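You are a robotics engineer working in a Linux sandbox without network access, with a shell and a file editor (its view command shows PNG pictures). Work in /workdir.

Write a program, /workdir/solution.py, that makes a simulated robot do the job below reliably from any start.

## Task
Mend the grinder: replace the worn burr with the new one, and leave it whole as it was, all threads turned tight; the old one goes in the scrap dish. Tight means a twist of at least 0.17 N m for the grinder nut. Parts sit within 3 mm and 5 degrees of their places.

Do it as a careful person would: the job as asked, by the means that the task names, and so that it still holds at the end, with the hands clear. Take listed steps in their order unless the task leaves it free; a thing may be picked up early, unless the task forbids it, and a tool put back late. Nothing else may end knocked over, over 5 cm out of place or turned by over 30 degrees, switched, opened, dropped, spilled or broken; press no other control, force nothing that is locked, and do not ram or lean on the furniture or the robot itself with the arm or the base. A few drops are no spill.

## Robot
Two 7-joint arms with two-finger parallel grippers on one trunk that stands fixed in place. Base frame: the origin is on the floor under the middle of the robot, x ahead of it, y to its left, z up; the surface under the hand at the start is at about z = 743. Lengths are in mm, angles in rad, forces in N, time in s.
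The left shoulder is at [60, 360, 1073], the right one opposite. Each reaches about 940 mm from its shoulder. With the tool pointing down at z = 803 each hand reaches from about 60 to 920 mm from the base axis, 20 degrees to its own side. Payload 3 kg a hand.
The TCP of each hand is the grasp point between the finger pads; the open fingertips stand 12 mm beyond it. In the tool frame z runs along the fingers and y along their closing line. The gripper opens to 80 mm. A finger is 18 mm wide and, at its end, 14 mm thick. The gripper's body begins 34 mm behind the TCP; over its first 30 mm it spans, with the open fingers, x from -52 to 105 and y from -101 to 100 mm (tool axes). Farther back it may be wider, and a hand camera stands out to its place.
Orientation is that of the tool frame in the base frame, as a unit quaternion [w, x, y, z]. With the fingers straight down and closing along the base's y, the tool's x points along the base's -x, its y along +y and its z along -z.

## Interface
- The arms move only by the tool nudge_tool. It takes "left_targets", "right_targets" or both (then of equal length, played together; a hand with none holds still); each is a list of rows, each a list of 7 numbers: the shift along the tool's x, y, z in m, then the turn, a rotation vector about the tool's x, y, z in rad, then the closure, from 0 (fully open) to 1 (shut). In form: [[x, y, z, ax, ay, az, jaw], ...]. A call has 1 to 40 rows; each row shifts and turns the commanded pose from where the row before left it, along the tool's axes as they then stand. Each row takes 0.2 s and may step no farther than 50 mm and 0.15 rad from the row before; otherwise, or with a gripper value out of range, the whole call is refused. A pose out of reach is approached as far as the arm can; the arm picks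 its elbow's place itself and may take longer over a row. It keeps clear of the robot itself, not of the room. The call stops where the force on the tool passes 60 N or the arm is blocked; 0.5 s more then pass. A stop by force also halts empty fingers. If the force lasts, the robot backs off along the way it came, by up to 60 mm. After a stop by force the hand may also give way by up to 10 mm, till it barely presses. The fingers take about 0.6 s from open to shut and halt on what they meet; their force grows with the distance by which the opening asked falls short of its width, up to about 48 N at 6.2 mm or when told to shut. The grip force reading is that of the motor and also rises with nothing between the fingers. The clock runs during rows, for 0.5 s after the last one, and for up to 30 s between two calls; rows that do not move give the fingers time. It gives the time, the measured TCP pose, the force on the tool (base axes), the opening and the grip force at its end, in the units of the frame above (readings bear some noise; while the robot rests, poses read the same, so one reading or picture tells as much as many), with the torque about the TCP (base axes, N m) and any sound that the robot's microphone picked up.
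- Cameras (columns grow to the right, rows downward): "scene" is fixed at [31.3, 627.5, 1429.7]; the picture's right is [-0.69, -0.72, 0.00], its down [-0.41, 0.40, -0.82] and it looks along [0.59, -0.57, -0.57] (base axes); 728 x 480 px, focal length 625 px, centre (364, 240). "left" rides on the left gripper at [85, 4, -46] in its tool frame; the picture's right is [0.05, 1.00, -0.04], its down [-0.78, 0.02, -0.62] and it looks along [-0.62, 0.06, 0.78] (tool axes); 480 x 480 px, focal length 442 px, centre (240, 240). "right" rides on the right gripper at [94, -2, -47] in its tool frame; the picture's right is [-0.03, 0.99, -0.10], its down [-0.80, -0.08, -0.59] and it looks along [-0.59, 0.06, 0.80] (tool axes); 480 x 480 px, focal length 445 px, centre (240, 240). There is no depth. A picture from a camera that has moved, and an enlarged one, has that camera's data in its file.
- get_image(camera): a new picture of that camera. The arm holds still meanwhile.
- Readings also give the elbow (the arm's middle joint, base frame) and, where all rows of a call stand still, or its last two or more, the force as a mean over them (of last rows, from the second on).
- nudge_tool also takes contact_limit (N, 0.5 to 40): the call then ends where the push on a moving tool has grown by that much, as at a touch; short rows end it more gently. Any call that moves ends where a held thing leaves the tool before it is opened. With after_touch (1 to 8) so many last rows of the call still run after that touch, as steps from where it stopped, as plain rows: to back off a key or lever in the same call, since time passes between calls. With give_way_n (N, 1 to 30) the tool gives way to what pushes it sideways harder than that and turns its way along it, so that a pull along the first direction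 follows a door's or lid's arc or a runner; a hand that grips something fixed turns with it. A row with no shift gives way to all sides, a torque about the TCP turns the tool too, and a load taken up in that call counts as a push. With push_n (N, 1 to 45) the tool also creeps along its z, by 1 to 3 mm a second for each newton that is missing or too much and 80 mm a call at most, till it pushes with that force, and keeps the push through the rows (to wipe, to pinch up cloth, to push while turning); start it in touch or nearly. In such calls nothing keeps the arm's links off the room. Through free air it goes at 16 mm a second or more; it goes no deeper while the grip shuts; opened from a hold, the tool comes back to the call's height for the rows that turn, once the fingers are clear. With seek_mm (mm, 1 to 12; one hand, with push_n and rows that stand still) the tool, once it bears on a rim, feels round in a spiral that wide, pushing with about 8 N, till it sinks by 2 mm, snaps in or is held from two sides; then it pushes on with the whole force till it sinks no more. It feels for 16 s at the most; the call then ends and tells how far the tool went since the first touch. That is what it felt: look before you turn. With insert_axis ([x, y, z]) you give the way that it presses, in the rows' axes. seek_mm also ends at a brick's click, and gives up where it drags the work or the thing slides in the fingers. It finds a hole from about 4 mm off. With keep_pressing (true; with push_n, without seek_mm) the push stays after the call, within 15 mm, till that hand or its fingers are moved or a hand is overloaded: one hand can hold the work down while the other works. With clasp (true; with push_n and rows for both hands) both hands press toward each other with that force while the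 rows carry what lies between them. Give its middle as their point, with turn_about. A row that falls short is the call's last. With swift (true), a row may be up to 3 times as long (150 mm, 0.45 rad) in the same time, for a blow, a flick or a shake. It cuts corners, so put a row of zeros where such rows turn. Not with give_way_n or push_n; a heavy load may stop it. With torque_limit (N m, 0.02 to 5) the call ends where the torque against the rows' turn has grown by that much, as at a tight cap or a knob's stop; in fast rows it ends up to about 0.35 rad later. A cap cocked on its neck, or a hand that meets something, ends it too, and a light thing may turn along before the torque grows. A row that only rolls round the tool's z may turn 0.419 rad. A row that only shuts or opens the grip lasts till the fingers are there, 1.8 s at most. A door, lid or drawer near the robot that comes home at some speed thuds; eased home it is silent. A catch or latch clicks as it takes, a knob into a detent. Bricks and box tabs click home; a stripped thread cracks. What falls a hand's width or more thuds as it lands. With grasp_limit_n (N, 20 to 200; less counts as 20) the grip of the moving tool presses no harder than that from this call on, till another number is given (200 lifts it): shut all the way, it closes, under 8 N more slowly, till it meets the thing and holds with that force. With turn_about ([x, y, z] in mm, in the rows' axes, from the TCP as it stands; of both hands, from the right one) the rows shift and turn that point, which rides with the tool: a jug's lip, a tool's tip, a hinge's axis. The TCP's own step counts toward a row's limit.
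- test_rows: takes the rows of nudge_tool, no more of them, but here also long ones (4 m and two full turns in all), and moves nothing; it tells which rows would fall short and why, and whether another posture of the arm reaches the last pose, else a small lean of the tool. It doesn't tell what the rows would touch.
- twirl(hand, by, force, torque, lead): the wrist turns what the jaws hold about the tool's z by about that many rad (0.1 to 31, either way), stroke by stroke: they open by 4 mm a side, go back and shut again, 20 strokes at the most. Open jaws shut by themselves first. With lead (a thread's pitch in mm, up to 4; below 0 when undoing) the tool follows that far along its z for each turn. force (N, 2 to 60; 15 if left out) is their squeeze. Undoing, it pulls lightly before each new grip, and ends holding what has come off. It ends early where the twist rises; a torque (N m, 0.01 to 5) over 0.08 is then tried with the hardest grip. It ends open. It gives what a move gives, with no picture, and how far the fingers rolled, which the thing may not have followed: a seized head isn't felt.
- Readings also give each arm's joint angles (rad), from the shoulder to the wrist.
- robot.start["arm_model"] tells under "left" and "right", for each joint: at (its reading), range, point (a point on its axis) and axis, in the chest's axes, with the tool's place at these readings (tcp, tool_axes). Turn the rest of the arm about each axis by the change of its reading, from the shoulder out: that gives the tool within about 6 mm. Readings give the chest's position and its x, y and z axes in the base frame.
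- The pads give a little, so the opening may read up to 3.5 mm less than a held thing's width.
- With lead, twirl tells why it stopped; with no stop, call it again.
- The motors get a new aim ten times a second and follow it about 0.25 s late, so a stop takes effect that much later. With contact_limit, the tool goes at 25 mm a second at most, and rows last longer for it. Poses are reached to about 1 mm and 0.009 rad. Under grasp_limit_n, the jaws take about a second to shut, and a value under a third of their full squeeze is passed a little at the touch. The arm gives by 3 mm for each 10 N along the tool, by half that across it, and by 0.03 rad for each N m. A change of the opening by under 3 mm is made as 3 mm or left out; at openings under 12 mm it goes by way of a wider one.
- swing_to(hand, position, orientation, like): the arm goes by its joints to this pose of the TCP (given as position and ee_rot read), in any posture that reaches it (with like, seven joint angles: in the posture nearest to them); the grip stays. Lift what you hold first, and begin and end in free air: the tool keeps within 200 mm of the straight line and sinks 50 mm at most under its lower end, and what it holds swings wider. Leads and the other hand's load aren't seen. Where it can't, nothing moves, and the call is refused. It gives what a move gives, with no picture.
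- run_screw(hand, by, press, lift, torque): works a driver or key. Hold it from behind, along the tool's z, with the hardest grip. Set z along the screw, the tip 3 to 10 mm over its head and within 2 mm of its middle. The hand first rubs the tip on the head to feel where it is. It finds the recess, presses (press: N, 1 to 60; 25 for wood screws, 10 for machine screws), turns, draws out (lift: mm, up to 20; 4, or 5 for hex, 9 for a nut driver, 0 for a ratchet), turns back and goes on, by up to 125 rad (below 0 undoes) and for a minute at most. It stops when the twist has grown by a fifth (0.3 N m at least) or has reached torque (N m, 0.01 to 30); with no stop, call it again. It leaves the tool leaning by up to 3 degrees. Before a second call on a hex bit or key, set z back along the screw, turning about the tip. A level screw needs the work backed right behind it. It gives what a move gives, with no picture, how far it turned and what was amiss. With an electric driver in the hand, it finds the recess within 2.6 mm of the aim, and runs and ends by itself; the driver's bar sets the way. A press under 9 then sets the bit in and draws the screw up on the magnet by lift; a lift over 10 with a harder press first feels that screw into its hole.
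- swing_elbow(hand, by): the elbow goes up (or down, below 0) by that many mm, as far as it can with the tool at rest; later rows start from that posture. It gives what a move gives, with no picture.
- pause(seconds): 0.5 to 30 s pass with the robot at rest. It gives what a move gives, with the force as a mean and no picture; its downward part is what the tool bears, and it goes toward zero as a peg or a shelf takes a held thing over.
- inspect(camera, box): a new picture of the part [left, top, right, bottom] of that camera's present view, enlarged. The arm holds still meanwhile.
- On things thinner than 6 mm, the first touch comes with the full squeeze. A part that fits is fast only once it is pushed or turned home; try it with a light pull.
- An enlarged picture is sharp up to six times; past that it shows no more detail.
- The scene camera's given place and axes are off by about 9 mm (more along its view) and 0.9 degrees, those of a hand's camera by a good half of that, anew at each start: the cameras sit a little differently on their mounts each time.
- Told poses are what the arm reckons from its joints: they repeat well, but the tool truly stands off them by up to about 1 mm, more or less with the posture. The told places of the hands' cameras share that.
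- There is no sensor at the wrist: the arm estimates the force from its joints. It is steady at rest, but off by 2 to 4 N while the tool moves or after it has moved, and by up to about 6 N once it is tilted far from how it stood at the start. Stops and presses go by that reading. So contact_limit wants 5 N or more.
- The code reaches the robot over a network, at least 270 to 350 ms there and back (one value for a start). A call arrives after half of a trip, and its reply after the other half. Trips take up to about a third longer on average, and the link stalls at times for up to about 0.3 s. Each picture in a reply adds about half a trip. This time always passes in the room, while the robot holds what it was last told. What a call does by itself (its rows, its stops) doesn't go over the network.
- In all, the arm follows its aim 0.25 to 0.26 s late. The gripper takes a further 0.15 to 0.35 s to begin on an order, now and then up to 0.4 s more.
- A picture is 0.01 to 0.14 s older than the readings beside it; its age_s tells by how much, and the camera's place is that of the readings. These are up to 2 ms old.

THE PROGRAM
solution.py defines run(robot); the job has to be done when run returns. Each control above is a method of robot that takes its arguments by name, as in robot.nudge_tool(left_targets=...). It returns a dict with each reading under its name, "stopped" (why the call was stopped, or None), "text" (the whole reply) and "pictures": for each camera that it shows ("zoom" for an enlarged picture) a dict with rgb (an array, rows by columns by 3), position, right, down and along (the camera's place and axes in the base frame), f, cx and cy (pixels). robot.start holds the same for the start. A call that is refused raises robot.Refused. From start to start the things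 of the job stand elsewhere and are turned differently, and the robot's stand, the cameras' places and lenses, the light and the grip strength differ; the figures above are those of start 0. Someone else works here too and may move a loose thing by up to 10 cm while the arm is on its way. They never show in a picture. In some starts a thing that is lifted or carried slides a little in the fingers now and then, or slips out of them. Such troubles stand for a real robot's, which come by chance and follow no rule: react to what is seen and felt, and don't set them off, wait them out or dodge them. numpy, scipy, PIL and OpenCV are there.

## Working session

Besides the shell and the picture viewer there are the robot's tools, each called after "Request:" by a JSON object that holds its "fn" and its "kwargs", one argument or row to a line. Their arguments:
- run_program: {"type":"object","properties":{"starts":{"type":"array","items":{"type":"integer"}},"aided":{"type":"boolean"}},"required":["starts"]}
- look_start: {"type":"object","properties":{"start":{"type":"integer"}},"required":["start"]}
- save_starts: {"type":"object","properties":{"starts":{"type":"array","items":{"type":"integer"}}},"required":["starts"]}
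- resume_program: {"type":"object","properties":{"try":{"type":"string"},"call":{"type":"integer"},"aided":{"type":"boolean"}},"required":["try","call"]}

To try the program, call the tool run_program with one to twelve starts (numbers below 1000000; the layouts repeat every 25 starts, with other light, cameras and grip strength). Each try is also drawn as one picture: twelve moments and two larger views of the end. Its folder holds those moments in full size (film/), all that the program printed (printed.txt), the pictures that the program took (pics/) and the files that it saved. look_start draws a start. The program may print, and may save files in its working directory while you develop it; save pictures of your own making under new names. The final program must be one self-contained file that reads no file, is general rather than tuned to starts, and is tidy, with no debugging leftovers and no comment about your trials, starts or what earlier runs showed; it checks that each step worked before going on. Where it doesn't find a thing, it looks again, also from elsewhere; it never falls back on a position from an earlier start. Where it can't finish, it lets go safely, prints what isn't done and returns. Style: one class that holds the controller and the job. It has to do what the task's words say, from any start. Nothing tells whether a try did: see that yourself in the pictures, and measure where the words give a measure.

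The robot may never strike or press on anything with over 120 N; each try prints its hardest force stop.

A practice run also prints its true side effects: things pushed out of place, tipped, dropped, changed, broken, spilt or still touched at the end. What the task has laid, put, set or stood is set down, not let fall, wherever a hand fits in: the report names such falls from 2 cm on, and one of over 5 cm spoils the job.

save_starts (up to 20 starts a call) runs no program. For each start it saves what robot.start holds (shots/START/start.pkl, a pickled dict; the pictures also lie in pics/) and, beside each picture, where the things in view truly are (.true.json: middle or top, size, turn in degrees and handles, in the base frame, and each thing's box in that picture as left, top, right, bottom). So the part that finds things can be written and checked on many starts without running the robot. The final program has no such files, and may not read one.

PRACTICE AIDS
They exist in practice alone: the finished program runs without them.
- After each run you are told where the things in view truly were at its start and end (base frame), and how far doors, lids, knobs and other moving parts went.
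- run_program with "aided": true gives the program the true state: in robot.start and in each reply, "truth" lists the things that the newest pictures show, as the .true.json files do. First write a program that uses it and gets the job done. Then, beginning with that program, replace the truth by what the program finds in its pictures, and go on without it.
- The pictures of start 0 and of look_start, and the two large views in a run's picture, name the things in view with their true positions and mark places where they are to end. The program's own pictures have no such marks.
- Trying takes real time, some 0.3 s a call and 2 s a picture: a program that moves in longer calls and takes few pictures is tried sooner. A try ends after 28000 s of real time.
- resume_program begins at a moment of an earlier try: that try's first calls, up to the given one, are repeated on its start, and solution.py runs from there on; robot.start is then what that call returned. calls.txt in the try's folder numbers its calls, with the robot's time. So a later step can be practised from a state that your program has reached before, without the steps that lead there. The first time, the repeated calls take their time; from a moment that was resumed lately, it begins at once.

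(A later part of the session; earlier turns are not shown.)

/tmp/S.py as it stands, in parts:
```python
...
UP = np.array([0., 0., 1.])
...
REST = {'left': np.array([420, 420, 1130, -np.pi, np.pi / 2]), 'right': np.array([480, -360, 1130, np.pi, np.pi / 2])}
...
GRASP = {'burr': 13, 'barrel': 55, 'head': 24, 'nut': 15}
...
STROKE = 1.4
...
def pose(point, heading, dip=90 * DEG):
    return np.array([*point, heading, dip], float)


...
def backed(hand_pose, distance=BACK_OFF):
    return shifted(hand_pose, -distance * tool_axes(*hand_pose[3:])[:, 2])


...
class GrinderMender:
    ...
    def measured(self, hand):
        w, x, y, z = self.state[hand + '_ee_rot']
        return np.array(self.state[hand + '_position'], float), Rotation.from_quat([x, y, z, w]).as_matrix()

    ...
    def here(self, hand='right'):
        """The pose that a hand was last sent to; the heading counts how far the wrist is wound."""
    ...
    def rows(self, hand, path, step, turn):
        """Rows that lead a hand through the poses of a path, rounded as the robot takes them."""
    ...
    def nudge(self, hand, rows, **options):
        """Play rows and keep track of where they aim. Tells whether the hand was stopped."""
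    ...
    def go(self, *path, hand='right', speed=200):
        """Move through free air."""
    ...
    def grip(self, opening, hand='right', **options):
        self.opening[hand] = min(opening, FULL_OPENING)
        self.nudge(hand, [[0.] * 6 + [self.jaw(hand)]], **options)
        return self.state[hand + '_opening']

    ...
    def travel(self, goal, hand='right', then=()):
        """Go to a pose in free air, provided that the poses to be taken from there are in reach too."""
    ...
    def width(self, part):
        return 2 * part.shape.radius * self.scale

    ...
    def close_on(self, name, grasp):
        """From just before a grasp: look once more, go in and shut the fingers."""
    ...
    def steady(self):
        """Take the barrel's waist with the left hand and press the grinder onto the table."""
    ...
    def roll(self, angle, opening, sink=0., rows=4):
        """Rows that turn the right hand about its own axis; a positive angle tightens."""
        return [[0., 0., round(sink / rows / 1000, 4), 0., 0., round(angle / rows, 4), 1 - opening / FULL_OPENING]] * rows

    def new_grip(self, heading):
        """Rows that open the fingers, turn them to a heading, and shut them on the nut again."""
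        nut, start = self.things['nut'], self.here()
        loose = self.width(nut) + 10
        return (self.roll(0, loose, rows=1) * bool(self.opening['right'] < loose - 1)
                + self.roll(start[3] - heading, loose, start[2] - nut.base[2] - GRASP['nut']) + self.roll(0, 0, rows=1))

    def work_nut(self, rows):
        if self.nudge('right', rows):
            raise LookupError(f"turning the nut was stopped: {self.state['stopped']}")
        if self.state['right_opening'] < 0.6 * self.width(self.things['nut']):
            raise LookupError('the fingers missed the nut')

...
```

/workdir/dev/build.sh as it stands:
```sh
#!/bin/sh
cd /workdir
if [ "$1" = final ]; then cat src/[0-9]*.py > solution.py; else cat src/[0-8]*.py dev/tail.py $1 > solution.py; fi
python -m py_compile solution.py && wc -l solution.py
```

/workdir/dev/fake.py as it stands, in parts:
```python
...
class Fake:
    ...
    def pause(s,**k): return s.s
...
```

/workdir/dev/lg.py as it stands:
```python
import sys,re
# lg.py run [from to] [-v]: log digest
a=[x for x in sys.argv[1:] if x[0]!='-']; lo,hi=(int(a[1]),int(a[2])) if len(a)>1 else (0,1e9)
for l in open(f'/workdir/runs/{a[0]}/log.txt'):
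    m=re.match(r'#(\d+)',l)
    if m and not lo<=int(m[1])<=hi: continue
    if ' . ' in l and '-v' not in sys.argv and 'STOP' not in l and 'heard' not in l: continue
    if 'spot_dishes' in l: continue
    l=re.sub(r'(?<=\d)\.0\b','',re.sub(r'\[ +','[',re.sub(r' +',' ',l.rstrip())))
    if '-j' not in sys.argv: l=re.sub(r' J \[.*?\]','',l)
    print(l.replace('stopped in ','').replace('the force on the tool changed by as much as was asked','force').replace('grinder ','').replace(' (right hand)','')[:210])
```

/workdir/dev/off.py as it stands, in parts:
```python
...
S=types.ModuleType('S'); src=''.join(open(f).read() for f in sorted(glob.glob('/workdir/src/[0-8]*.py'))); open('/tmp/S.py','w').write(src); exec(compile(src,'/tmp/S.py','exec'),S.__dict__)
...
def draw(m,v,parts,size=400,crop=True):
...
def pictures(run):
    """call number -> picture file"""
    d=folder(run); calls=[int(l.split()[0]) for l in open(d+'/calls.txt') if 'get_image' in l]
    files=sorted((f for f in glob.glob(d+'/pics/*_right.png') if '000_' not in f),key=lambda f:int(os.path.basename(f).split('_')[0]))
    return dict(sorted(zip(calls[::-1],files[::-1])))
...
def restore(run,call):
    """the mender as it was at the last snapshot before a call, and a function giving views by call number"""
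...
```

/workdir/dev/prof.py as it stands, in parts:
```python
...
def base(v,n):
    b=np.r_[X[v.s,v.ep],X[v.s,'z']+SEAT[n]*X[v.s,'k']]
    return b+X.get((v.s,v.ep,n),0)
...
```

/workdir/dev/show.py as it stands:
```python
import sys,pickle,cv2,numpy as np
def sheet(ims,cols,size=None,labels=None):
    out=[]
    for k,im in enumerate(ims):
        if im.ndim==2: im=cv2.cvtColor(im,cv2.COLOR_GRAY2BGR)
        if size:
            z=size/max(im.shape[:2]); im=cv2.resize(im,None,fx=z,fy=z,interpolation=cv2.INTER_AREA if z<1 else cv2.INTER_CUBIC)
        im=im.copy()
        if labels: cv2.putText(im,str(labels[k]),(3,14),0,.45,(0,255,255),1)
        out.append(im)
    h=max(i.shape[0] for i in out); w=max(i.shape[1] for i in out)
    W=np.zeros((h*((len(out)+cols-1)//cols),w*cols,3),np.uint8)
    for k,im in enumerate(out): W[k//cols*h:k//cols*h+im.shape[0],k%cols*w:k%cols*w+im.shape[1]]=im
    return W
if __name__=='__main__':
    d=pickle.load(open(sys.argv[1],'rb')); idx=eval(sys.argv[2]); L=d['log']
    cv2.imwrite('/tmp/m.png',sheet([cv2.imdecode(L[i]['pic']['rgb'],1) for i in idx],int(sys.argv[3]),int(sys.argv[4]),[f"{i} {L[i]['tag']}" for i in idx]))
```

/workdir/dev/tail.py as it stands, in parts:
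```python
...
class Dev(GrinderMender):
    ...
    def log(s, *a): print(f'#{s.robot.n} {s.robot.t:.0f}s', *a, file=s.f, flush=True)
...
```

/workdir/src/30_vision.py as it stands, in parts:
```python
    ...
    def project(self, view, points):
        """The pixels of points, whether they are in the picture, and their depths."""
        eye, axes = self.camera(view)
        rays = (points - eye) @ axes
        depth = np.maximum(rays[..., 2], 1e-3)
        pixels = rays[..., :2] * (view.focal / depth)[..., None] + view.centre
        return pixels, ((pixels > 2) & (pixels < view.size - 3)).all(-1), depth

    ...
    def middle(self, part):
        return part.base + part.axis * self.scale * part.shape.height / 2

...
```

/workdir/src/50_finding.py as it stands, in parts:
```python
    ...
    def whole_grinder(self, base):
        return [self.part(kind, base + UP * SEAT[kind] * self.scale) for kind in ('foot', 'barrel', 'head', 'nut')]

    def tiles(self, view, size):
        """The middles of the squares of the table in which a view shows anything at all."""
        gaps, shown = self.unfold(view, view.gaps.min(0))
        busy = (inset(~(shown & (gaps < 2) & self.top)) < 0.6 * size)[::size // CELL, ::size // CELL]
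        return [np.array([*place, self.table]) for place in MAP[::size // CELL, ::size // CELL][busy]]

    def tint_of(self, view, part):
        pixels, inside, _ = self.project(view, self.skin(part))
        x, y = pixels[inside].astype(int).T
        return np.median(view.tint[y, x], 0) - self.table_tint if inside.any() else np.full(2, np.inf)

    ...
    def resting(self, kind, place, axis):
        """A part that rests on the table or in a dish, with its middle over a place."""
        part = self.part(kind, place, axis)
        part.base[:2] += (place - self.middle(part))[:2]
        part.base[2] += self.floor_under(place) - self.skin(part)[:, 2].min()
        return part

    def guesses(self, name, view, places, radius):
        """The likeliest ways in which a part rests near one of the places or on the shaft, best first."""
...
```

```bash
cd /workdir && cat > dev/tw.py <<'EOF'
import sys,re
for run in sys.argv[1:]:
    L=open(f'/workdir/runs/{run}/log.txt').read().split('\n'); out=[]; last=None; rows=[]
    for i,l in enumerate(L):
        if 'twist' in l:
            w=l.split(); tz=[float(re.search(r'Tz (\S+)',L[i-k])[1]) for k in (2,1)]; op=re.search(r'op (\S+)',L[i-2])[1]
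            z=float(re.search(r'\[ *\S+ +\S+ +(\S+?)\]',L[i-2])[1])
            rel=float(w[6])-float(w[7]) if len(w)>7 else 0; d=0 if last is None else (last-rel+90)%360-90; last=rel
            rows.append((d,tz,op,z,w[7] if len(w)>7 else ''))
        elif rows and ('tighten' in l and ' . ' not in l): break
    if not rows: continue
    k=next((i for i,r in enumerate(rows) if i and r[0]<20),len(rows)-3)
    print(run[4:],'op',rows[k][2],'z',rows[k][3],'foot',rows[0][4],rows[min(k+8,len(rows)-1)][4],' '.join(f"{r[0]:.0f}:{100*r[1][0]:.0f}/{100*r[1][1]:.0f}" for r in rows[max(0,k-6):k+10]))
EOF
python dev/tw.py 026_start{3,9,12,15,16,18,19,20,22,23,24}; python - <<'EOF'
import pickle
for s in (3,9,12,15,16,18,19,20,22,23,24):
    d=open(f'/workdir/runs/026_start{s}/log.txt').read().split('\n')
    l=next(x for x in d if 'tighten>work_nut' in x); print(s,l[l.index(' J '):][:60])
EOF
```

```text
start3 op 23.2 z 170.6 foot -123.0 -124.0 80:12/11 77:6/14 59:4/3 79:4/4 67:23/5 23:10/-2 0:10/-1 0:11/3 0:38/16 0:38/11 0:23/2 0:37/13 0:22/13 1:21/11 0:22/11 0:37/18
start9 op 21.4 z 164.7 foot -34.0 -35.0 78:-5/-2 70:20/-8 80:0/5 67:-7/-5 72:33/10 26:5/-2 1:14/-2 1:19/-2 0:11/6 0:9/-4 1:3/1 0:11/8 0:7/-12 -1:-1/-8 0:-13/-7 0:31/15
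start12 op 22.1 z 168.2 foot -41.0 -42.0 81:-14/-14 76:-21/-11 55:-20/-11 58:-9/-6 69:18/-3 45:69/-12 10:16/-4 0:16/-8 0:2/-14 0:9/-14 1:19/-6 0:15/-9 0:12/-9 0:16/-11 0:-5/-9 0:3/-15
start15 op 22.2 z 170.7 foot -82.0 -84.0 30:1/2 76:15/25 56:11/16 66:-1/16 40:11/7 74:39/22 19:48/13 0:57/5 0:38/-2 1:33/11 0:32/-6 0:56/26 0:35/-9 0:67/11 0:56/14 1:50/-12
start16 op 21.4 z 159.4 foot -100.0 -102.0 53:-12/-14 82:-6/-5 74:-8/-7 74:-11/0 44:8/-8 38:4/1 0:2/-7 0:14/-8 0:10/-2 0:10/-3 0:6/1 0:5/-13 0:-3/-11 0:18/-6 0:17/-13 0:0/-5
start18 op 22.8 z 171.7 foot -114.0 -116.0 80:7/3 81:-3/6 57:15/11 80:-1/-5 81:-7/1 45:98/3 13:75/4 0:65/-5 0:67/4 0:76/2 1:69/10 0:66/3 0:80/12 1:81/4 0:55/-8 1:77/14
start19 op 21.8 z 165.3 foot -110.0 -111.0 81:-2/-1 74:-10/-8 73:1/1 76:10/11 78:15/1 44:80/-1 9:29/5 0:39/10 0:37/10 0:29/2 1:9/-12 0:23/-4 0:23/-2 0:29/2 0:42/10 1:44/8
start20 op 21.9 z 164.6 foot -72.0 -74.0 79:-7/-7 76:-15/-13 73:-18/-17 75:0/-1 75:25/-4 29:40/-5 1:38/-12 0:28/-14 0:35/-7 0:39/-3 0:21/-15 1:18/-10 0:18/-9 -1:30/3 1:48/3 0:46/10
start22 op 21.6 z 163.7 foot -109.0 -108.0 81:-2/4 64:0/-2 80:9/0 80:3/-11 67:13/0 24:22/16 0:29/-2 1:26/12 0:15/-2 0:27/-8 0:26/-2 0:33/10 0:28/1 0:26/-4 1:29/5 0:28/3
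3  J [ 0.2  0.2  0.2  2.3 -0.1  0.7 -0.1] 
9  J [ 0.2  0.5  0.2  1.8 -0.1  0.8 -0.4] 
12  J [ 0.1  0.4  0.6  2.0 -0.3  0.8  0.1] 
15  J [ 0.5  0.6  0.3  1.7 -0.2  0.9 -0.1] 
16  J [-0.0  1.0  0.8  1.3 -0.7  1.2 -0.7] 
18  J [ 0.3  0.2  0.3  2.3 -0.1  0.7  0.2] 
19  J [ 0.1  0.2  0.3  2.3 -0.1  0.7 -0.4] 
20  J [ 0.3  0.4  0.3  2.0 -0.1  0.8 -0.3]  stops so far: 1
22  J [ 0.4  0.5  0.2  1.9 -0.1  0.8 -0.1] 
23  J [ 0.4  0.1  0.2  2.4 -0.1  0.7  0.1] 
24  J [ 0.3  0.3  0.2  2.2 -0.1  0.7 -0.4] Traceback (most recent call last):
  File "/workdir/dev/tw.py", line 6, in <module>
    w=l.split(); tz=[float(re.search(r'Tz (\S+)',L[i-k])[1]) for k in (2,1)]; op=re.search(r'op (\S+)',L[i-2])[1]
                           ~~~~~~~~~~~~~~~~~~~~~~~~~~~~~^^^
TypeError: 'NoneType' object is not subscriptable
```

```bash
cd /workdir; python dev/lg.py 026_start21 136 150 -v -j | cut -c1-230; echo; python dev/lg.py 026_start19 236 262 | cut -c1-170; echo;  python dev/lg.py 026_start20 203 222 | cut -c1-170
```

```text
#136 298s . close_on>go r 3 [561 -22.8 52.1] [346 22] e [0.7 -0.6 -0.7] F [0.2 -3.5 -4.8] Tz 0.41 op 52.4 J [0.8 0.7 0 2.1 -1.9 1 -0.4]
#137 300s . close_on>creep r 9 [598.2 -32 36.7] [346 22] e [0.5 -0.6 -0.5] F [-0.1 -3.8 -3.7] Tz 0.43 op 52.4 J [0.8 0.7 -0 2 -2 1 -0.4]
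#138 302s . grip>grip r 1 [598.1 -31.9 36.9] [346 22] e [0.4 -0.5 -0.3] F [0 -4 -3.8] Tz 0.42 op 39.4 J [0.8 0.7 -0 2 -2 1 -0.4]
#138 302s pick worn burr -> True
#139 306s TRUE worn burr [598, -33, 950] tilt 0 yaw -97
#139 306s . lift_off>go r 15 [597.5 -32.2 210.3] [346 22] e [-0.1 -0.8 -0] F [-0.6 -2.2 -6.8] Tz 0.34 op 39.4 J [0.7 0.3 -0 2.2 -1.8 0.9 -0.7]
#141 312s TRUE worn burr [711, -97, 793] tilt 16 yaw -171
#141 312s . travel>go r 20 [711.9 -97.8 52.9] [272 38] e [0.2 -0.2 0.7] F [-1 -0.7 -2.3] Tz 0.1 op 39.4 J [0.6 1.2 -0 0.9 -0.7 1.6 -0.8]
#142 314s TRUE worn burr [712, -97, 765] tilt 16 yaw -171
#142 314s . set_down>creep r 7 [712 -98.1 25.4] [272 38] e [0 0 0] F [-2 -1.3 -0.9] Tz 0.22 op 39.4 J [0.6 1.3 -0 0.8 -0.7 1.6 -0.8] STOP row 7: force; the
#143 315s TRUE worn burr [714, -95, 759] tilt 0 yaw -179
#143 315s . grip>grip r 1 [712 -98.1 25.3] [272 38] e [0 0 -0.1] F [-2 -0.9 -1.1] Tz 0.05 op 52.5 J [0.6 1.3 -0 0.8 -0.7 1.6 -0.8]
#144 317s . let_go>go r 6 [709.3 -70 48.7] [272 38] e [0 0 0] F [0.7 -1.5 -3] Tz -0.05 op 52.5 J [0.6 1.5 -0.1 0.4 -0.7 1.8 -0.9] right hand out of reach, approached as far as the arm can: row 4 (row 4: the arm
#144 317s !! set_down LookupError('the right arm fell short')
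#144 317s !! scrap worn burr LookupError('the right arm fell short')
#145 318s . grip>grip r 1 [709.4 -70 48.7] [272 38] e [0.1 0 0] F [0.7 -1.5 -3.1] Tz -0.05 op 64.5 J [0.6 1.5 -0.1 0.4 -0.7 1.8 -0.9]
#146 320s . recover>creep r 9 [708.2 -67.3 52.8] [272 38] e [0 0 0] F [0.1 -1.5 -2.9] Tz -0.09 op 64.5 J [0.7 1.4 -0.2 0.5 -0.5 1.7 -0.9] right hand out of reach, approached as far as the arm can: row 2 (row 2:
#146 320s !! recover LookupError('the right arm fell short')
#147 321s . grip>grip r 1 [708.4 -67.3 53.2] [272 38] e [0.2 0 0.4] F [-0.2 -2.3 -1.6] Tz -0.17 op 76.5 J [0.7 1.4 -0.2 0.6 -0.5 1.7 -0.9]
#148 323s . recover>creep r 9 [706.7 -64.3 56.5] [271 39] e [0 0 0] F [0.7 -3.7 -1.7] Tz -0.07 op 76.5 J [0.7 1.5 -0.2 0.4 -0.5 1.8 -0.9] right hand out of reach, approached as far as the arm can: row 2 (row 2:
#148 323s !! recover LookupError('the right arm fell short')
#149 324s . grip>grip r 1 [706.6 -64.3 56.6] [271 39] e [-0.1 0 0.1] F [0.7 -3.8 -1.7] Tz -0.08 op 79.5 J [0.7 1.5 -0.2 0.4 -0.5 1.8 -0.9]
#150 326s . recover>creep r 9 [704.8 -61.2 59.5] [272 38] e [0 0 0] F [-0.3 -2.4 -3.3] Tz 0.01 op 79.5 J [0.7 1.5 -0.3 0.5 -0.4 1.7 -1] right hand out of reach, approached as far as the arm can: row 2 (row 2: t
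#150 326s !! recover LookupError('the right arm fell short')

#237 508s steady ->
#240 512s spot True 0.81 nut [670.3 -249.4 739.5] tilt 0 err [1.3 -0.4 -0.5] truetilt 0
#241 514s TRUE nut [615, -230, 740] tilt 0 yaw -135
#243 518s !! pick nut LookupError('the fingers missed the nut')
#243 518s !! put_on nut LookupError('the fingers missed the nut')
#246 524s TRUE barrel [535, -116, 799] tilt 0 yaw -103
#250 532s recover ->
#250 532s == put_on nut
#253 536s spot True 0.79 foot [536.5 -115.3 811.4] tilt 0 err [0.5 -0.3 0.4] truetilt 0 | head [536.1 -115.4 861] tilt 0 err [0.1 -0.4 1] truetilt 0
#253 536s find_stack ->
#256 540s spot False 0.09 nut [670.3 -249.4 739.5] tilt 0 err [55.3 -19.4 -0.5] truetilt 0
#259 543s spot True 0.79 foot [536.7 -115.4 811.4] tilt 0 err [0.7 -0.4 0.4] truetilt 0 | head [536.3 -115.5 861] tilt 0 err [0.3 -0.5 1] truetilt 0
#259 543s find_stack ->

#205 452s spot True 0.84 head [550 -310.8 766.1] tilt 0 err [1 0.2 -0.9] truetilt 0
#205 452s find head -> head [550 -310.8 766.1] tilt 0 err [1 0.2 -0.9] truetilt 0
#208 456s spot True 0.9 head [550.4 -310.5 766.1] tilt 0 err [1.4 0.5 -0.9] truetilt 0
#209 458s TRUE head [625, -363, 767] tilt 0 yaw -86
#211 463s !! pick head LookupError('the fingers missed the head')
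#211 463s !! put_on head LookupError('the fingers missed the head')
#213 467s recover ->
#213 467s == put_on head
#216 471s spot True 0.69 foot [588.6 -63 824] tilt 0 err [0.6 1 -0] truetilt 0 | barrel [588.8 -63.6 813] tilt 0 err [0.8 0.4 0] truetilt 0
#216 471s find_stack ->
#219 474s spot False 0.06 head [550.4 -310.5 766.1] tilt 0 err [-74.6 52.5 -0.9] truetilt 0
#222 478s spot True 0.68 foot [588.7 -63 824] tilt 0 err [0.7 1 -0] truetilt 0 | barrel [588.9 -63.5 813] tilt 0 err [0.9 0.5 0] truetilt 0
#222 478s find_stack ->
```

```bash
cd /workdir && cat > dev/drift.py <<'EOF'
import sys,re,collections,numpy as np
C=collections.Counter(); N=collections.Counter(); ex=collections.defaultdict(list)
for run in sys.argv[1:]:
    L=open(f'/workdir/runs/{run}/log.txt').read().split('\n'); pend=[]; pos={}; k=0
    for l in L:
        m=re.search(r'TRUE (grinder foot|grinder barrel) \[(.*?)\] tilt (\S+)',l)
        if m:
            p=np.array(eval(m[2])); 
            if m[1] in pos: pend.append((m[1][8:],(p-pos[m[1]]).astype(int).tolist(),float(m[3])))
            pos[m[1]]=p
        elif ' . ' in l:
            w=l.split(); key=w[3]+' '+w[4]
            if key=='grip>grip l': key+=' op%d'%(float(re.search(r' op (\S+)',l)[1])//10)
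            N[key]+=1
            if pend and (w[4]=='l' or 'nut' in key): C[key]+=1; ex[key].append((run[9:],w[0],pend))
            pend=[]
for k in C:
    print(k,C[k],'/',N[k])
    for e in sorted(ex[k],key=lambda e:-max(np.abs(p[1]).max() for p in e[2]))[:5]: print('     ',e)
EOF
python dev/drift.py 026_start{3,9,12,15,16,18,19,20,22,23,24}
```

```text
travel>go l 26 / 218
      ('3', '#1142', [('barrel', [13, -9, 22], 7.0)])
      ('22', '#1116', [('barrel', [20, -15, 19], 3.0)])
      ('19', '#930', [('barrel', [11, -1, 18], 3.0)])
      ('15', '#1056', [('barrel', [14, -8, -1], 0.0)])
      ('20', '#1643', [('barrel', [13, -10, 0], 0.0)])
grip>grip l op5 13 / 161
      ('15', '#1521', [('foot', [28, -14, 0], 0.0), ('barrel', [10, -5, 0], 0.0)])
      ('19', '#857', [('foot', [5, -8, 0], 0.0), ('barrel', [6, -8, 0], 0.0)])
      ('23', '#1040', [('foot', [3, 0, 0], 0.0), ('barrel', [5, 2, 0], 0.0)])
      ('23', '#827', [('foot', [-3, 3, 0], 0.0), ('barrel', [-2, 1, 0], 0.0)])
      ('9', '#445', [('barrel', [-2, -2, 0], 0.0)])
grip>grip l op6 1 / 26
      ('18', '#605', [('barrel', [1, -5, 1], 3.0)])
grip>grip l op7 1 / 68
      ('18', '#606', [('foot', [0, -2, -1], 0.0), ('barrel', [-1, -1, -1], 0.0)])
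tighten>work_nut r 7 / 3480
      ('24', '#1674', [('barrel', [-4, -6, 0], 0.0)])
      ('24', '#1467', [('foot', [0, -5, 0], 0.0)])
      ('23', '#974', [('foot', [-4, -3, 0], 1.0), ('barrel', [-1, -4, 0], 1.0)])
      ('23', '#1632', [('foot', [3, 1, 1], 2.0), ('barrel', [4, 0, 1], 2.0)])
      ('23', '#538', [('barrel', [-1, -2, 0], 0.0)])
unscrew>work_nut r 2 / 2202
      ('23', '#1287', [('foot', [0, -4, 0], 1.0), ('barrel', [2, -4, 0], 1.0)])
      ('23', '#1288', [('foot', [0, 2, 0], 0.0), ('barrel', [0, 2, 0], 0.0)])
```

```bash
cd /workdir && python dev/lg.py 026_start3 1138 1142 -v | cut -c1-170; echo; python dev/lg.py 026_start15 1052 1056 -v | cut -c1-170; echo; python dev/lg.py 026_start19 234 249 -v | cut -c1-170; ls runs/026_start3 runs/026_start3/film; ls runs/026_start3/pics | tail -8
```

```text
#1139 2871s . travel>go r 17 [519.8 -243.2 282.1] [84 40] e [-0.2 0.8 0.1] F [-0.8 -0.5 0.1] Tz 0.07 op 35.6
#1140 2871s spot True 0.64 foot [538.3 -146.2 830.1] tilt 0 err [-0.7 -0.2 -0.9] truetilt 0 | head [539.7 -146.3 880.2] tilt 0 err [0.7 -0.3 -0.8] truetilt 0
#1142 2875s TRUE barrel [547, -148, 841] tilt 7 yaw -119
#1142 2875s TRUE head [540, -146, 906] tilt 0 yaw -90
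#1142 2875s . travel>go l 10 [567.3 -59.2 72.4] [-109 3] e [-1.2 2.4 -10.6] F [-2.2 -1.8 0.3] Tz 0.17 op 79.6

#1053 2592s . travel>go r 17 [628.3 -61.9 259.9] [98 40] e [0.5 -0.1 -0.7] F [-0.9 0.3 0] Tz 0.36 op 35.2
#1054 2592s spot True 0.74 foot [599.1 64.4 819.8] tilt 0 err [1.1 0.4 -0.2] truetilt 0 | head [600.3 63.9 870.2] tilt 0 err [1.3 0.9 0.2] truetilt 0
#1056 2596s TRUE barrel [598, 65, 808] tilt 0 yaw -76
#1056 2596s . travel>go l 10 [598.5 154.8 72.7] [-91 3] e [-2.7 1.4 -8.8] F [-0.9 -1.1 0.8] Tz 0.13 op 80

#234 500s . steady>go l 4 [536.8 -65.6 78.7] [-91 3] e [-0.2 0.4 -0] F [6.3 -0.9 1] Tz -0.49 op 79.8
#235 503s . steady>creep l 11 [535.7 -116.4 76.1] [-91 3] e [-0.4 -0.5 0] F [6.3 -0.4 1.2] Tz -0.46 op 79.8
#236 505s . grip>grip l 1 [536.1 -116 76.3] [-91 3] e [0 -0.1 0.2] F [6.3 -0.2 2.4] Tz -0.27 op 51.7
#237 508s . put_on>steady l 10 [536.4 -116.4 76.2] [-91 3] e [0.3 -0.5 0.1] F [0.4 6.2 24.6] Tz -0.21 op 51.7
#237 508s steady ->
#239 512s . travel>go r 17 [669.8 -247.6 89.8] [190 90] e [0.1 1.5 -0] F [-0.5 -2.2 0.4] Tz 0.09 op 34.8
#240 512s spot True 0.81 nut [670.3 -249.4 739.5] tilt 0 err [1.3 -0.4 -0.5] truetilt 0
#241 514s TRUE nut [615, -230, 740] tilt 0 yaw -135
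#241 514s . close_on>go r 4 [670.5 -250.2 48.9] [190 90] e [0.2 -0.8 0.2] F [-1.5 -0.5 0.6] Tz 0.06 op 34.8
#242 517s . close_on>creep r 7 [669.7 -249.8 14.7] [190 90] e [-0.6 -0.4 -0.2] F [-0.1 -1.4 1.9] Tz 0 op 34.8
#243 518s . grip>grip r 1 [670.2 -250.2 15] [190 90] e [-0.1 -0.8 0.1] F [-0.5 -1.3 1.7] Tz -0.02 op 0
#243 518s !! pick nut LookupError('the fingers missed the nut')
#243 518s !! put_on nut LookupError('the fingers missed the nut')
#244 520s . grip>grip r 1 [669.9 -249.9 15.3] [190 90] e [-0.4 -0.5 0.4] F [-0.1 -0.2 1.6] Tz -0.04 op 40
#245 522s . recover>creep r 9 [669.9 -249.5 60.2] [190 90] e [-0.4 -0.1 0.3] F [0.4 -2 -1.5] Tz 0.13 op 40
#246 524s TRUE barrel [535, -116, 799] tilt 0 yaw -103
#246 524s . grip>grip l 1 [536.1 -116.2 67.5] [-91 3] e [0 -0.3 -8.6] F [6 -0.7 1] Tz -0.45 op 59.7
#247 525s . grip>grip l 1 [536.2 -116.1 67.4] [-91 3] e [0.1 0.1 -0.1] F [6.2 -0.6 1.1] Tz -0.46 op 79.7
#248 528s . stop_steadying>go l 7 [537.7 -25.7 87.9] [-91 3] e [-0.1 0.6 0.6] F [4.6 -0.7 2.2] Tz -0.13 op 79.7
runs/026_start3:
calls.txt
film
film.png
log.txt
pics
printed.txt
solution.py
state.pkl

runs/026_start3/film:
00_0s.png
01_77s.png
02_133s.png
03_276s.png
04_533s.png
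05_735s.png
06_1017s.png
07_1258s.png
08_1729s.png
09_2365s.png
10_2623s.png
11_2912s.png
986_right.json
986_right.png
989_right.json
989_right.png
992_right.json
992_right.png
995_right.json
995_right.png
```

```bash
cd /workdir && python dev/lg.py 026_start15 1519 1524 -v | cut -c1-150; echo; python dev/lg.py 026_start19 854 860 -v | cut -c1-150; echo; python dev/lg.py 026_start18 603 607 -v | cut -c1-150; echo; python dev/lg.py 026_start23 973 975 -v | cut -c1-150;
```

```text
#1519 3754s . steady>go l 4 [609.2 109.4 78.7] [-91 3] e [-0.8 -0.3 -0.1] F [-1.6 -2.1 1.3] Tz -0.11 op 80
#1520 3757s . steady>creep l 10 [610.3 59.9 76.1] [-91 3] e [1 0.1 -0.1] F [-3 -1.8 2.2] Tz 0.02 op 80
#1521 3759s TRUE foot [609, 59, 820] tilt 0 yaw -94
#1521 3759s TRUE burr [610, 59, 770] tilt 0 yaw -166
#1521 3759s TRUE barrel [610, 59, 808] tilt 0 yaw -76
#1521 3759s TRUE head [609, 59, 870] tilt 0 yaw -76
#1521 3759s . grip>grip l 1 [610 60 76.1] [-91 3] e [0.7 0.2 -0.1] F [-3 -2 1.9] Tz 0 op 51.4
#1522 3762s . put_on>steady l 10 [610.2 59.8 75.9] [-91 3] e [0.9 0 -0.3] F [-5.9 0.8 22.5] Tz -0.03 op 51.4
#1522 3762s steady ->
#1524 3767s . travel>go r 16 [652.7 -159.2 91.7] [199 90] e [-0.1 0.2 0.9] F [-3.1 -0.8 0.7] Tz 0.03 op 36

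#854 2117s . grip>grip r 1 [541.7 -122.8 165.5] [229 90] e [-0 -0.1 0.2] F [-0.3 -0.6 1.6] Tz -0.03 op 33.8
#854 2117s twist -0.58 left 24.5 -130 -116
#854 2117s !! tighten LookupError('the nut does not get tight')
#854 2117s !! screw_on LookupError('the nut does not get tight')
#854 2117s !! put_on nut LookupError('the nut does not get tight')
#855 2118s . grip>grip r 1 [542.1 -122 165.6] [229 90] e [0.4 0.7 0.3] F [0.2 -0.4 0.6] Tz 0 op 45.8
#856 2121s . recover>creep r 9 [542 -122.4 210.5] [229 90] e [0.2 0.2 0.2] F [0.1 0.1 -0.7] Tz -0.01 op 45.8
#857 2122s TRUE foot [539, -124, 811] tilt 0 yaw -117
#857 2122s TRUE burr [540, -124, 762] tilt 0 yaw -21
#857 2122s TRUE barrel [541, -125, 799] tilt 0 yaw -109
#857 2122s TRUE head [540, -124, 860] tilt 0 yaw -110
#857 2122s TRUE nut [539, -124, 889] tilt 0 yaw -131
#857 2122s . grip>grip l 1 [542 -122.8 62.6] [-91 3] e [-1.6 0.5 -11.9] F [3.5 1.2 -1.9] Tz -0.46 op 58.8
#858 2124s . grip>grip l 1 [542.4 -122.6 62.7] [-91 3] e [0.4 0.2 0.1] F [4.9 1 -1.4] Tz -0.41 op 79.7
#859 2126s . stop_steadying>go l 7 [544.4 -33.6 83.3] [-91 3] e [0.7 -0.6 0.7] F [6.5 1.2 0.5] Tz -0.46 op 79.7

#603 1466s . grip>grip r 1 [509 -103.7 168.9] [196 90] e [1.3 -2 0.5] F [0.3 1.8 0.9] Tz 0.12 op 45.5
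#604 1469s . recover>creep r 10 [507.6 -102.9 213.2] [196 90] e [-0.1 -1.2 -0.2] F [1.2 1.2 0.9] Tz -0.12 op 45.5
#605 1471s TRUE foot [505, -101, 821] tilt 3 yaw -119
#605 1471s TRUE burr [506, -103, 770] tilt 3 yaw -155
#605 1471s TRUE barrel [506, -102, 809] tilt 3 yaw -101
#605 1471s TRUE head [504, -100, 872] tilt 3 yaw -109
#605 1471s TRUE nut [503, -98, 902] tilt 3 yaw -159
#605 1471s . grip>grip l 1 [507.9 -106.2 72.9] [-124 3] e [0.8 -2.3 -4.5] F [2.5 -6.7 24.1] Tz -0.3 op 61.7
#606 1473s TRUE foot [505, -103, 820] tilt 0 yaw -121
#606 1473s TRUE burr [504, -103, 769] tilt 0 yaw -156
#606 1473s TRUE barrel [505, -103, 808] tilt 0 yaw -103
#606 1473s TRUE head [506, -103, 871] tilt 0 yaw -111
#606 1473s TRUE nut [505, -103, 900] tilt 0 yaw -161
#606 1473s . grip>grip l 1 [507.9 -106 72.7] [-124 3] e [0 0.2 -0.2] F [0.8 -3.4 -5.6] Tz -0.41 op 79.9
#607 1475s . stop_steadying>go l 7 [556.1 -26.9 80.4] [-124 3] e [-2.1 4.8 -12.1] F [0.4 -3 -6.3] Tz -0.3 op 79.9

#973 2459s . grip>grip r 1 [457.3 -48.1 165] [212 90] e [-1.3 0.1 0.7] F [0 -1.8 1.4] Tz -0.01 op 32.8
#973 2459s twist -0.51 left 23.4 -122 -174
#974 2462s TRUE foot [455, -51, 828] tilt 1 yaw -177
#974 2462s TRUE burr [456, -52, 779] tilt 1 yaw -147
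#974 2462s TRUE barrel [457, -52, 816] tilt 1 yaw -151
#974 2462s TRUE head [455, -52, 876] tilt 1 yaw -151
#974 2462s TRUE nut [454, -52, 904] tilt 1 yaw -124
#974 2462s . tighten>work_nut r 9 [462.4 -46.5 165.2] [212 90] e [3.8 1.7 1.3] F [7.3 2.9 2] Tz 0.41 op 21.3
#975 2464s TRUE foot [457, -51, 828] tilt 0 yaw -175
#975 2464s TRUE head [457, -51, 876] tilt 0 yaw -150
#975 2464s TRUE nut [457, -51, 904] tilt 0 yaw -123
#975 2464s . grip>grip r 1 [462 -46.3 165.3] [212 90] e [3.4 1.9 1.4] F [-0.8 -1 2] Tz -0.03 op 33
#975 2464s twist -0.44 left 27.8 -123 -175
```

```bash
cd /workdir && python dev/lg.py 026_start9 432 443 -v | cut -c1-150; python dev/lg.py 026_start9 444 475 | cut -c1-150
```

```text
#432 1051s spot True 0.75 foot [656 -93.5 812.9] tilt 0 err [-1 0.5 -1.1] truetilt 0 | head [655.8 -92.8 861.4] tilt 0 err [-1.2 1.2 -0.6] truetilt 0
#433 1054s . steady>go l 4 [656.2 -44.7 76.4] [-91 3] e [-0.3 -0.6 -0.3] F [1.2 1.2 1.3] Tz -0.12 op 80
#434 1057s . steady>creep l 10 [654.7 -94.3 74.2] [-91 3] e [-0.7 -0.2 0.1] F [0 0.4 -0.4] Tz 0.06 op 80
#435 1059s . grip>grip l 1 [655.1 -94 74.3] [-91 3] e [-0.3 0.1 0.2] F [0.1 0.2 -0.4] Tz 0.08 op 50
#436 1062s . put_on>steady l 10 [655.5 -94.3 73.9] [-91 3] e [0.1 -0.2 -0.2] F [-5.6 4.7 24.4] Tz 0.03 op 50
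#436 1062s steady ->
#438 1066s . travel>go r 16 [699 -340.5 89.8] [182 90] e [-0.2 -0.2 0.2] F [-0.7 0.8 0.4] Tz 0.03 op 34.8
#439 1066s spot True 0.82 nut [699.6 -340.3 742.3] tilt 0 err [0.6 0.7 -0.7] truetilt 0
#440 1069s TRUE nut [745, -395, 743] tilt 0 yaw -11
#440 1069s . close_on>go r 4 [699.5 -340.2 48.6] [182 90] e [-0.2 0.1 0.2] F [-0.5 1.2 0.4] Tz -0.02 op 34.8
#441 1071s . close_on>creep r 7 [699 -340.2 13.9] [182 90] e [-0.6 0 -0.7] F [-0.3 0 0.5] Tz 0.09 op 34.8
#442 1073s . grip>grip r 1 [699.5 -340.2 13.8] [182 90] e [-0.1 0 -0.8] F [-0.4 0.3 1] Tz 0.06 op 0
#442 1073s !! pick nut LookupError('the fingers missed the nut')
#442 1073s !! put_on nut LookupError('the fingers missed the nut')
#443 1074s . grip>grip r 1 [699.1 -340.2 14.3] [182 90] e [-0.5 0 -0.3] F [-0.6 0.6 0.7] Tz 0.05 op 40
#445 1079s TRUE barrel [654, -95, 802] tilt 0 yaw -16
#445 1079s TRUE head [655, -95, 862] tilt 0 yaw -25
#449 1088s recover ->
#449 1088s == put_on nut
#452 1092s spot True 0.8 foot [654.6 -94.3 812.9] tilt 0 err [-1.4 0.7 -1.1] truetilt 0 | head [654.2 -93.7 861.3] tilt 0 err [-0.8 1.3 -0.7] truetilt
#452 1092s find_stack ->
#455 1096s spot False 0.08 nut [699.6 -340.3 742.3] tilt 0 err [-45.4 54.7 -0.7] truetilt 0
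#458 1101s spot True 0.81 foot [654.8 -94.4 812.9] tilt 0 err [-1.2 0.6 -1.1] truetilt 0 | head [654.2 -94.1 861.3] tilt 0 err [-0.8 0.9 -0.7] truetil
#458 1101s find_stack ->
#462 1106s not in reach right [984.2 -240.6 854.3] [126.9 95]
#463 1106s not in reach right [984.2 -240.6 854.3] [126.9 95]
#464 1106s not in reach right [995.6 -255.7 854.8] [126.9 85]
#465 1106s not in reach right [995.6 -255.7 854.8] [126.9 85]
#466 1106s not in reach right [998.4 -259.6 854.3] [246.9 95]
#467 1106s not in reach right [998.4 -259.6 854.3] [246.9 95]
#468 1106s not in reach right [1005.9 -242.2 854.8] [246.9 85]
#469 1106s not in reach right [1005.9 -242.2 854.8] [246.9 85]
#469 1106s confirm nut -> nut: none
#474 1125s . travel>go r 24 [698.1 -89 158.8] [263 86] e [0 0 0] F [0.2 0.7 3.8] Tz 0.02 op 40 STOP row 24: the force on the tool passed its limit at 
#474 1125s !! confirm nut LookupError('the right arm was stopped: row 24: the force on the tool passed its limit at 73 N (the readings are from after 
#474 1125s !! hunt nut LookupError('the right arm was stopped: row 24: the force on the tool passed its limit at 73 N (the readings are from after the
#474 1125s !! find nut LookupError('the right arm was stopped: row 24: the force on the tool passed its limit at 73 N (the readings are from after the
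#474 1125s !! put_on nut LookupError('the right arm was stopped: row 24: the force on the tool passed its limit at 73 N (the readings are from after t
#475 1126s TRUE foot [653, -94, 815] tilt 2 yaw -36
#475 1126s TRUE barrel [652, -94, 803] tilt 2 yaw -16
#475 1126s TRUE head [651, -94, 863] tilt 2 yaw -20
```

```bash
cd /workdir && cat > /tmp/h1.py <<'EOF'
import sys; sys.path.insert(0,'/workdir/dev')
from off import *
m,V=restore('026_start9',449); P=pictures('026_start9'); ks=[k for k in P if k>458]; print(ks)
m.lost['nut']=m.middle(m.things.pop('nut')); ims=[]
print('sharp',m.sharpness)
for k in ks[:8]:
    v=V(k); t=time.time(); g=m.guesses('nut',v,m.tiles(v,90),48); true=m.resting('nut',np.array([745,-395,m.table]),S.UP)
    vis=m.project(v,true.base)[1]
    print(k,round(time.time()-t),len(m.tiles(v,90)),'vis',vis,m.tint_of(v,true),[(round(a,2),m.middle(p).round().astype(int).tolist(),round(p.axis[2],1)) for a,p in g[:3]])
    ims.append(draw(m,v,[p for a,p in g[:3]]+[true],400,False))
cv2.imwrite('/tmp/m.png',sheet(ims,4))
EOF
python /tmp/h1.py | sed 's/np.float64//g'
```

```text
[461, 472, 477, 480, 483, 488, 491, 494, 497, 500, 503, 506, 509, 512, 515, 518, 521, 524, 527, 530, 533, 536, 539, 542]
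sharp 0.8021878938968996
461 4 25 vis True [ 0.03 -0.03] [((0.71), [997, -246, 746], (0.1)), ((0.63), [686, -97, 746], (0.0)), ((0.53), [685, -100, 746], (-0.0))]
472 2 13 vis False [inf inf] []
477 3 19 vis False [inf inf] [(0.0, [616, 11, 750], (0.0)), (0.0, [616, 11, 750], (0.0))]
480 4 22 vis True [ 0.03 -0.03] [((0.72), [685, -100, 746], (-0.0)), ((0.72), [685, -100, 746], (-0.0)), ((0.62), [995, -217, 746], (0.1))]
483 2 12 vis False [inf inf] [(0.0, [784, -127, 746], (0.0)), (0.0, [787, -127, 746], (0.0)), (0.0, [778, -127, 746], (0.0))]
488 3 17 vis False [inf inf] [((0.67), [619, 54, 746], (0.1)), ((0.65), [870, 171, 746], (0.1)), ((0.46), [620, 52, 746], (-0.1))]
491 4 22 vis True [ 0.02 -0.02] [((0.49), [742, -389, 742], (-1.0)), ((0.46), [742, -390, 746], (-0.0)), ((0.45), [972, -174, 746], (0.1))]
494 5 30 vis True [ 0.03 -0.03] [((0.43), [966, -162, 746], (0.0)), ((0.42), [743, -397, 742], (1.0)), ((0.37), [952, -168, 746], (0.0))]
```

View /tmp/m.png

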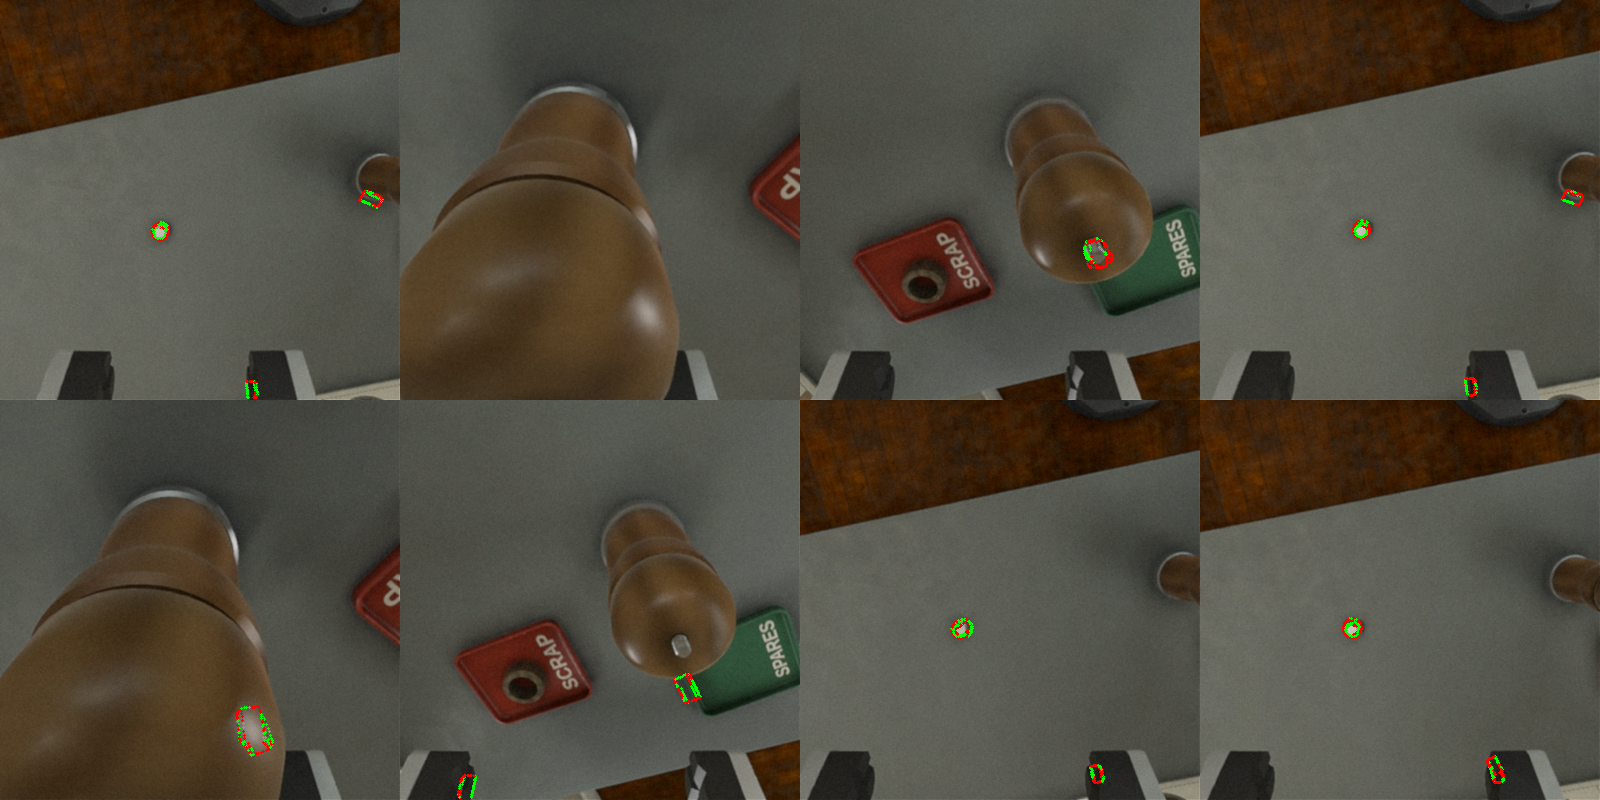

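```bash
cd /workdir && cat dev/x_stick.py; grep -n "def tighten" -A32 data/src_v1/70_nut.py
```

```text
def by_truth(m):
    T = m.robot.T; f = T['grinder foot']
    m.scale = f['size'][2] / 160.8; m.table = f['centre'][2] - f['size'][2] / 2
    m.things = {p.kind: p for p in m.whole_grinder(np.array([*f['centre'][:2], m.table]))}
def RESUME(m):
    by_truth(m); T = m.robot.T
    m.go(REST['left'], hand='left')
    m.go(pose([450, -420, 1130], m.here()[3]))
    b = m.things['barrel']; heading = m.from_shoulder('left', b.base)[0] - 62 * DEG
    m.travel(backed(pose(b.base + UP * 55, heading, 3 * DEG), 90), 'left')
    for level, limit in [(55, 200), (52, 200), (58, 200), (49, 200), (61, 200), (46, 200), (43, 200), (40, 200), (65, 200), (70, 200), (76, 200), (82, 200), (55, 30), (52, 30), (55, 200)]:
        c0 = np.array(T['grinder barrel']['centre'], float)
        hold = pose([*c0[:2], b.base[2] + level * m.scale], heading, 3 * DEG)
        m.creep(hold, hand='left', limit=15)
        o1 = m.grip(0, 'left', grasp_limit_n=limit); z1 = m.measured('left')[0][2]
        f0 = m.state['left_ft_force'][2]
        m.nudge('left', m.rows('left', [shifted(m.here('left'), -UP * 10)], 2, 0.05))
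        o2 = m.state['left_opening']; z2 = m.measured('left')[0][2]; f1 = m.state['left_ft_force'][2]
        m.nudge('left', m.rows('left', [np.r_[m.here('left')[:2], z2, hold[3:]]], 3, 0.05))
        c1 = np.array(T['grinder barrel']['centre'], float)
        m.grip(80, 'left')
        c2 = np.array(T['grinder barrel']['centre'], float)
        m.log('RES', level, limit, 'open', round(o1 / m.scale, 1), round(o2 / m.scale, 1), 'slid', round(z2 - z1, 1), 'F', round(f1 - f0, 1), 'drag', c2 - c1, T['grinder barrel']['tilt'])
    m.grip(0, 'left')
    try:
        m.nudge('left', [[0.] * 6 + [1.]] * 8, push_n=24, insert_axis=[-1, 0, 0.05], keep_pressing=True)
        m.log('RES keep', m.state['text'][-900:])
        m.nudge('right', m.roll(1, 80), torque_limit=0.02)
        m.log('RES after stop', m.state['stopped'], m.state['left_ft_force'])
        r = m.robot.pause(seconds=2); m.log('RES', r['left_ft_force'], r['left_position'])
        m.grip(80, 'left')
        m.log('RES', m.state['left_ft_force'], m.state['left_position'])
    except m.robot.Refused as e: m.log('RES refused', e)
108:    def tighten(self, first, height, lowest, width):
109-        sink = PITCH * self.scale * STROKE / (2 * np.pi)
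110-        for stroke in range(60):
111-            height = max(lowest, height - sink)
112-            self.things['nut'].base[2] = height - GRASP['nut']
113-            self.nudge('right', self.new_grip(first, height))
114-            if self.state['right_opening'] < 0.6 * width:
115-                raise LookupError('the nut is not on the shaft')
116-            idle = self.state['right_ft_torque'][2]
117-            press = self.roll(0, 0, 2.5, 1) if stroke < 5 else []
118-            if press:
119-                self.nudge('right', press + self.roll(STROKE, 0, sink))
120-            else:
121-                self.nudge('right', self.roll(STROKE, 0, sink, 5), torque_limit=TIGHT)
122-            if idle - self.state['right_ft_torque'][2] > TIGHT:
123-                self.tight = True
124-                break
125-        self.grip(width + 12)
126-        self.go(backed(self.here()), speed=70)
127-
```

```bash
cd /workdir && cat > dev/x_twist.py <<'EOF'

def by_truth(m):
    T = m.robot.T; f = T['grinder foot']
    m.scale = f['size'][2] / 160.8; m.table = f['centre'][2] - f['size'][2] / 2
    m.things = {p.kind: p for p in m.whole_grinder(np.array([*f['centre'][:2], m.table]))}
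def RESUME(m):
    by_truth(m); T = m.robot.T; m.spot = lambda *a, **k: True; m.look = lambda: None
    m.go(REST['left'], hand='left'); m.steady()
    nut = m.things['nut']; nut.base[2] += 1.5
    lo = m.steadying[3] + 2 * np.pi - STROKE / 2; hi = lo + STROKE
    grasp = pose(nut.base + UP * GRASP['nut'], lo); m.opening['right'] = m.width(nut) + 12
    m.travel(backed(grasp), then=[grasp]); m.close_on('nut', grasp); m.held = None; m.things['nut'] = nut
    yaw = lambda: int(T['grinder nut']['yaw'] - T['grinder foot']['yaw'])
    tz = lambda: int(100 * m.state['right_ft_torque'][2])
    def undo():
        for _ in range(2): m.work_nut(m.new_grip(lo) + m.roll(-STROKE, 0))
        m.log('RES undone', yaw())
    m.log('RES start', yaw()); undo()
    for k in range(4):
        m.work_nut(m.new_grip(hi) + m.roll(0, 0, rows=4)); out = [f'{yaw()}:{tz()}']
        for j in range(10):
            m.work_nut(m.roll(0.14, 0, rows=1) + m.roll(0, 0, rows=3)); out.append(f'{yaw()}:{tz()}')
        m.log('RES steps', *out)
    m.log('TEXT', m.state['text'])
    undo()
    for k in range(7):
        m.work_nut(m.new_grip(hi)); st = m.nudge('right', m.roll(STROKE, 0, rows=6), torque_limit=0.3); a = tz(); y = yaw(); h = hi - m.here()[3]; why = m.state['stopped']
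        m.state = m.robot.pause(seconds=1); b = tz(); m.grip(m.width(nut) + 10); m.state = m.robot.pause(seconds=1)
        m.log('RES limit', st, round(h, 2), y, a, b, tz())
    m.log('TEXT', why)
    undo()
    for k in range(4):
        m.work_nut(m.new_grip(hi))
        m.state = m.robot.twirl(hand='right', by=1.3, force=40, torque=0.3, lead=1.08); m.aim = {h: m.measured(h) for h in m.aim}; m.opening['right'] = m.state['right_opening']
        txt = [l for l in m.state['text'].split('\n') if not l.startswith(('left_', 'right_', 'time_s', 'chest'))]
        h = hi - m.here()[3]; m.grip(m.width(nut) + 12); m.log('RES twirl', round(h, 2), yaw(), m.state['left_ft_force'][2], *txt)
EOF
dev/build.sh dev/x_twist.py
```

```text
1408 solution.py
```

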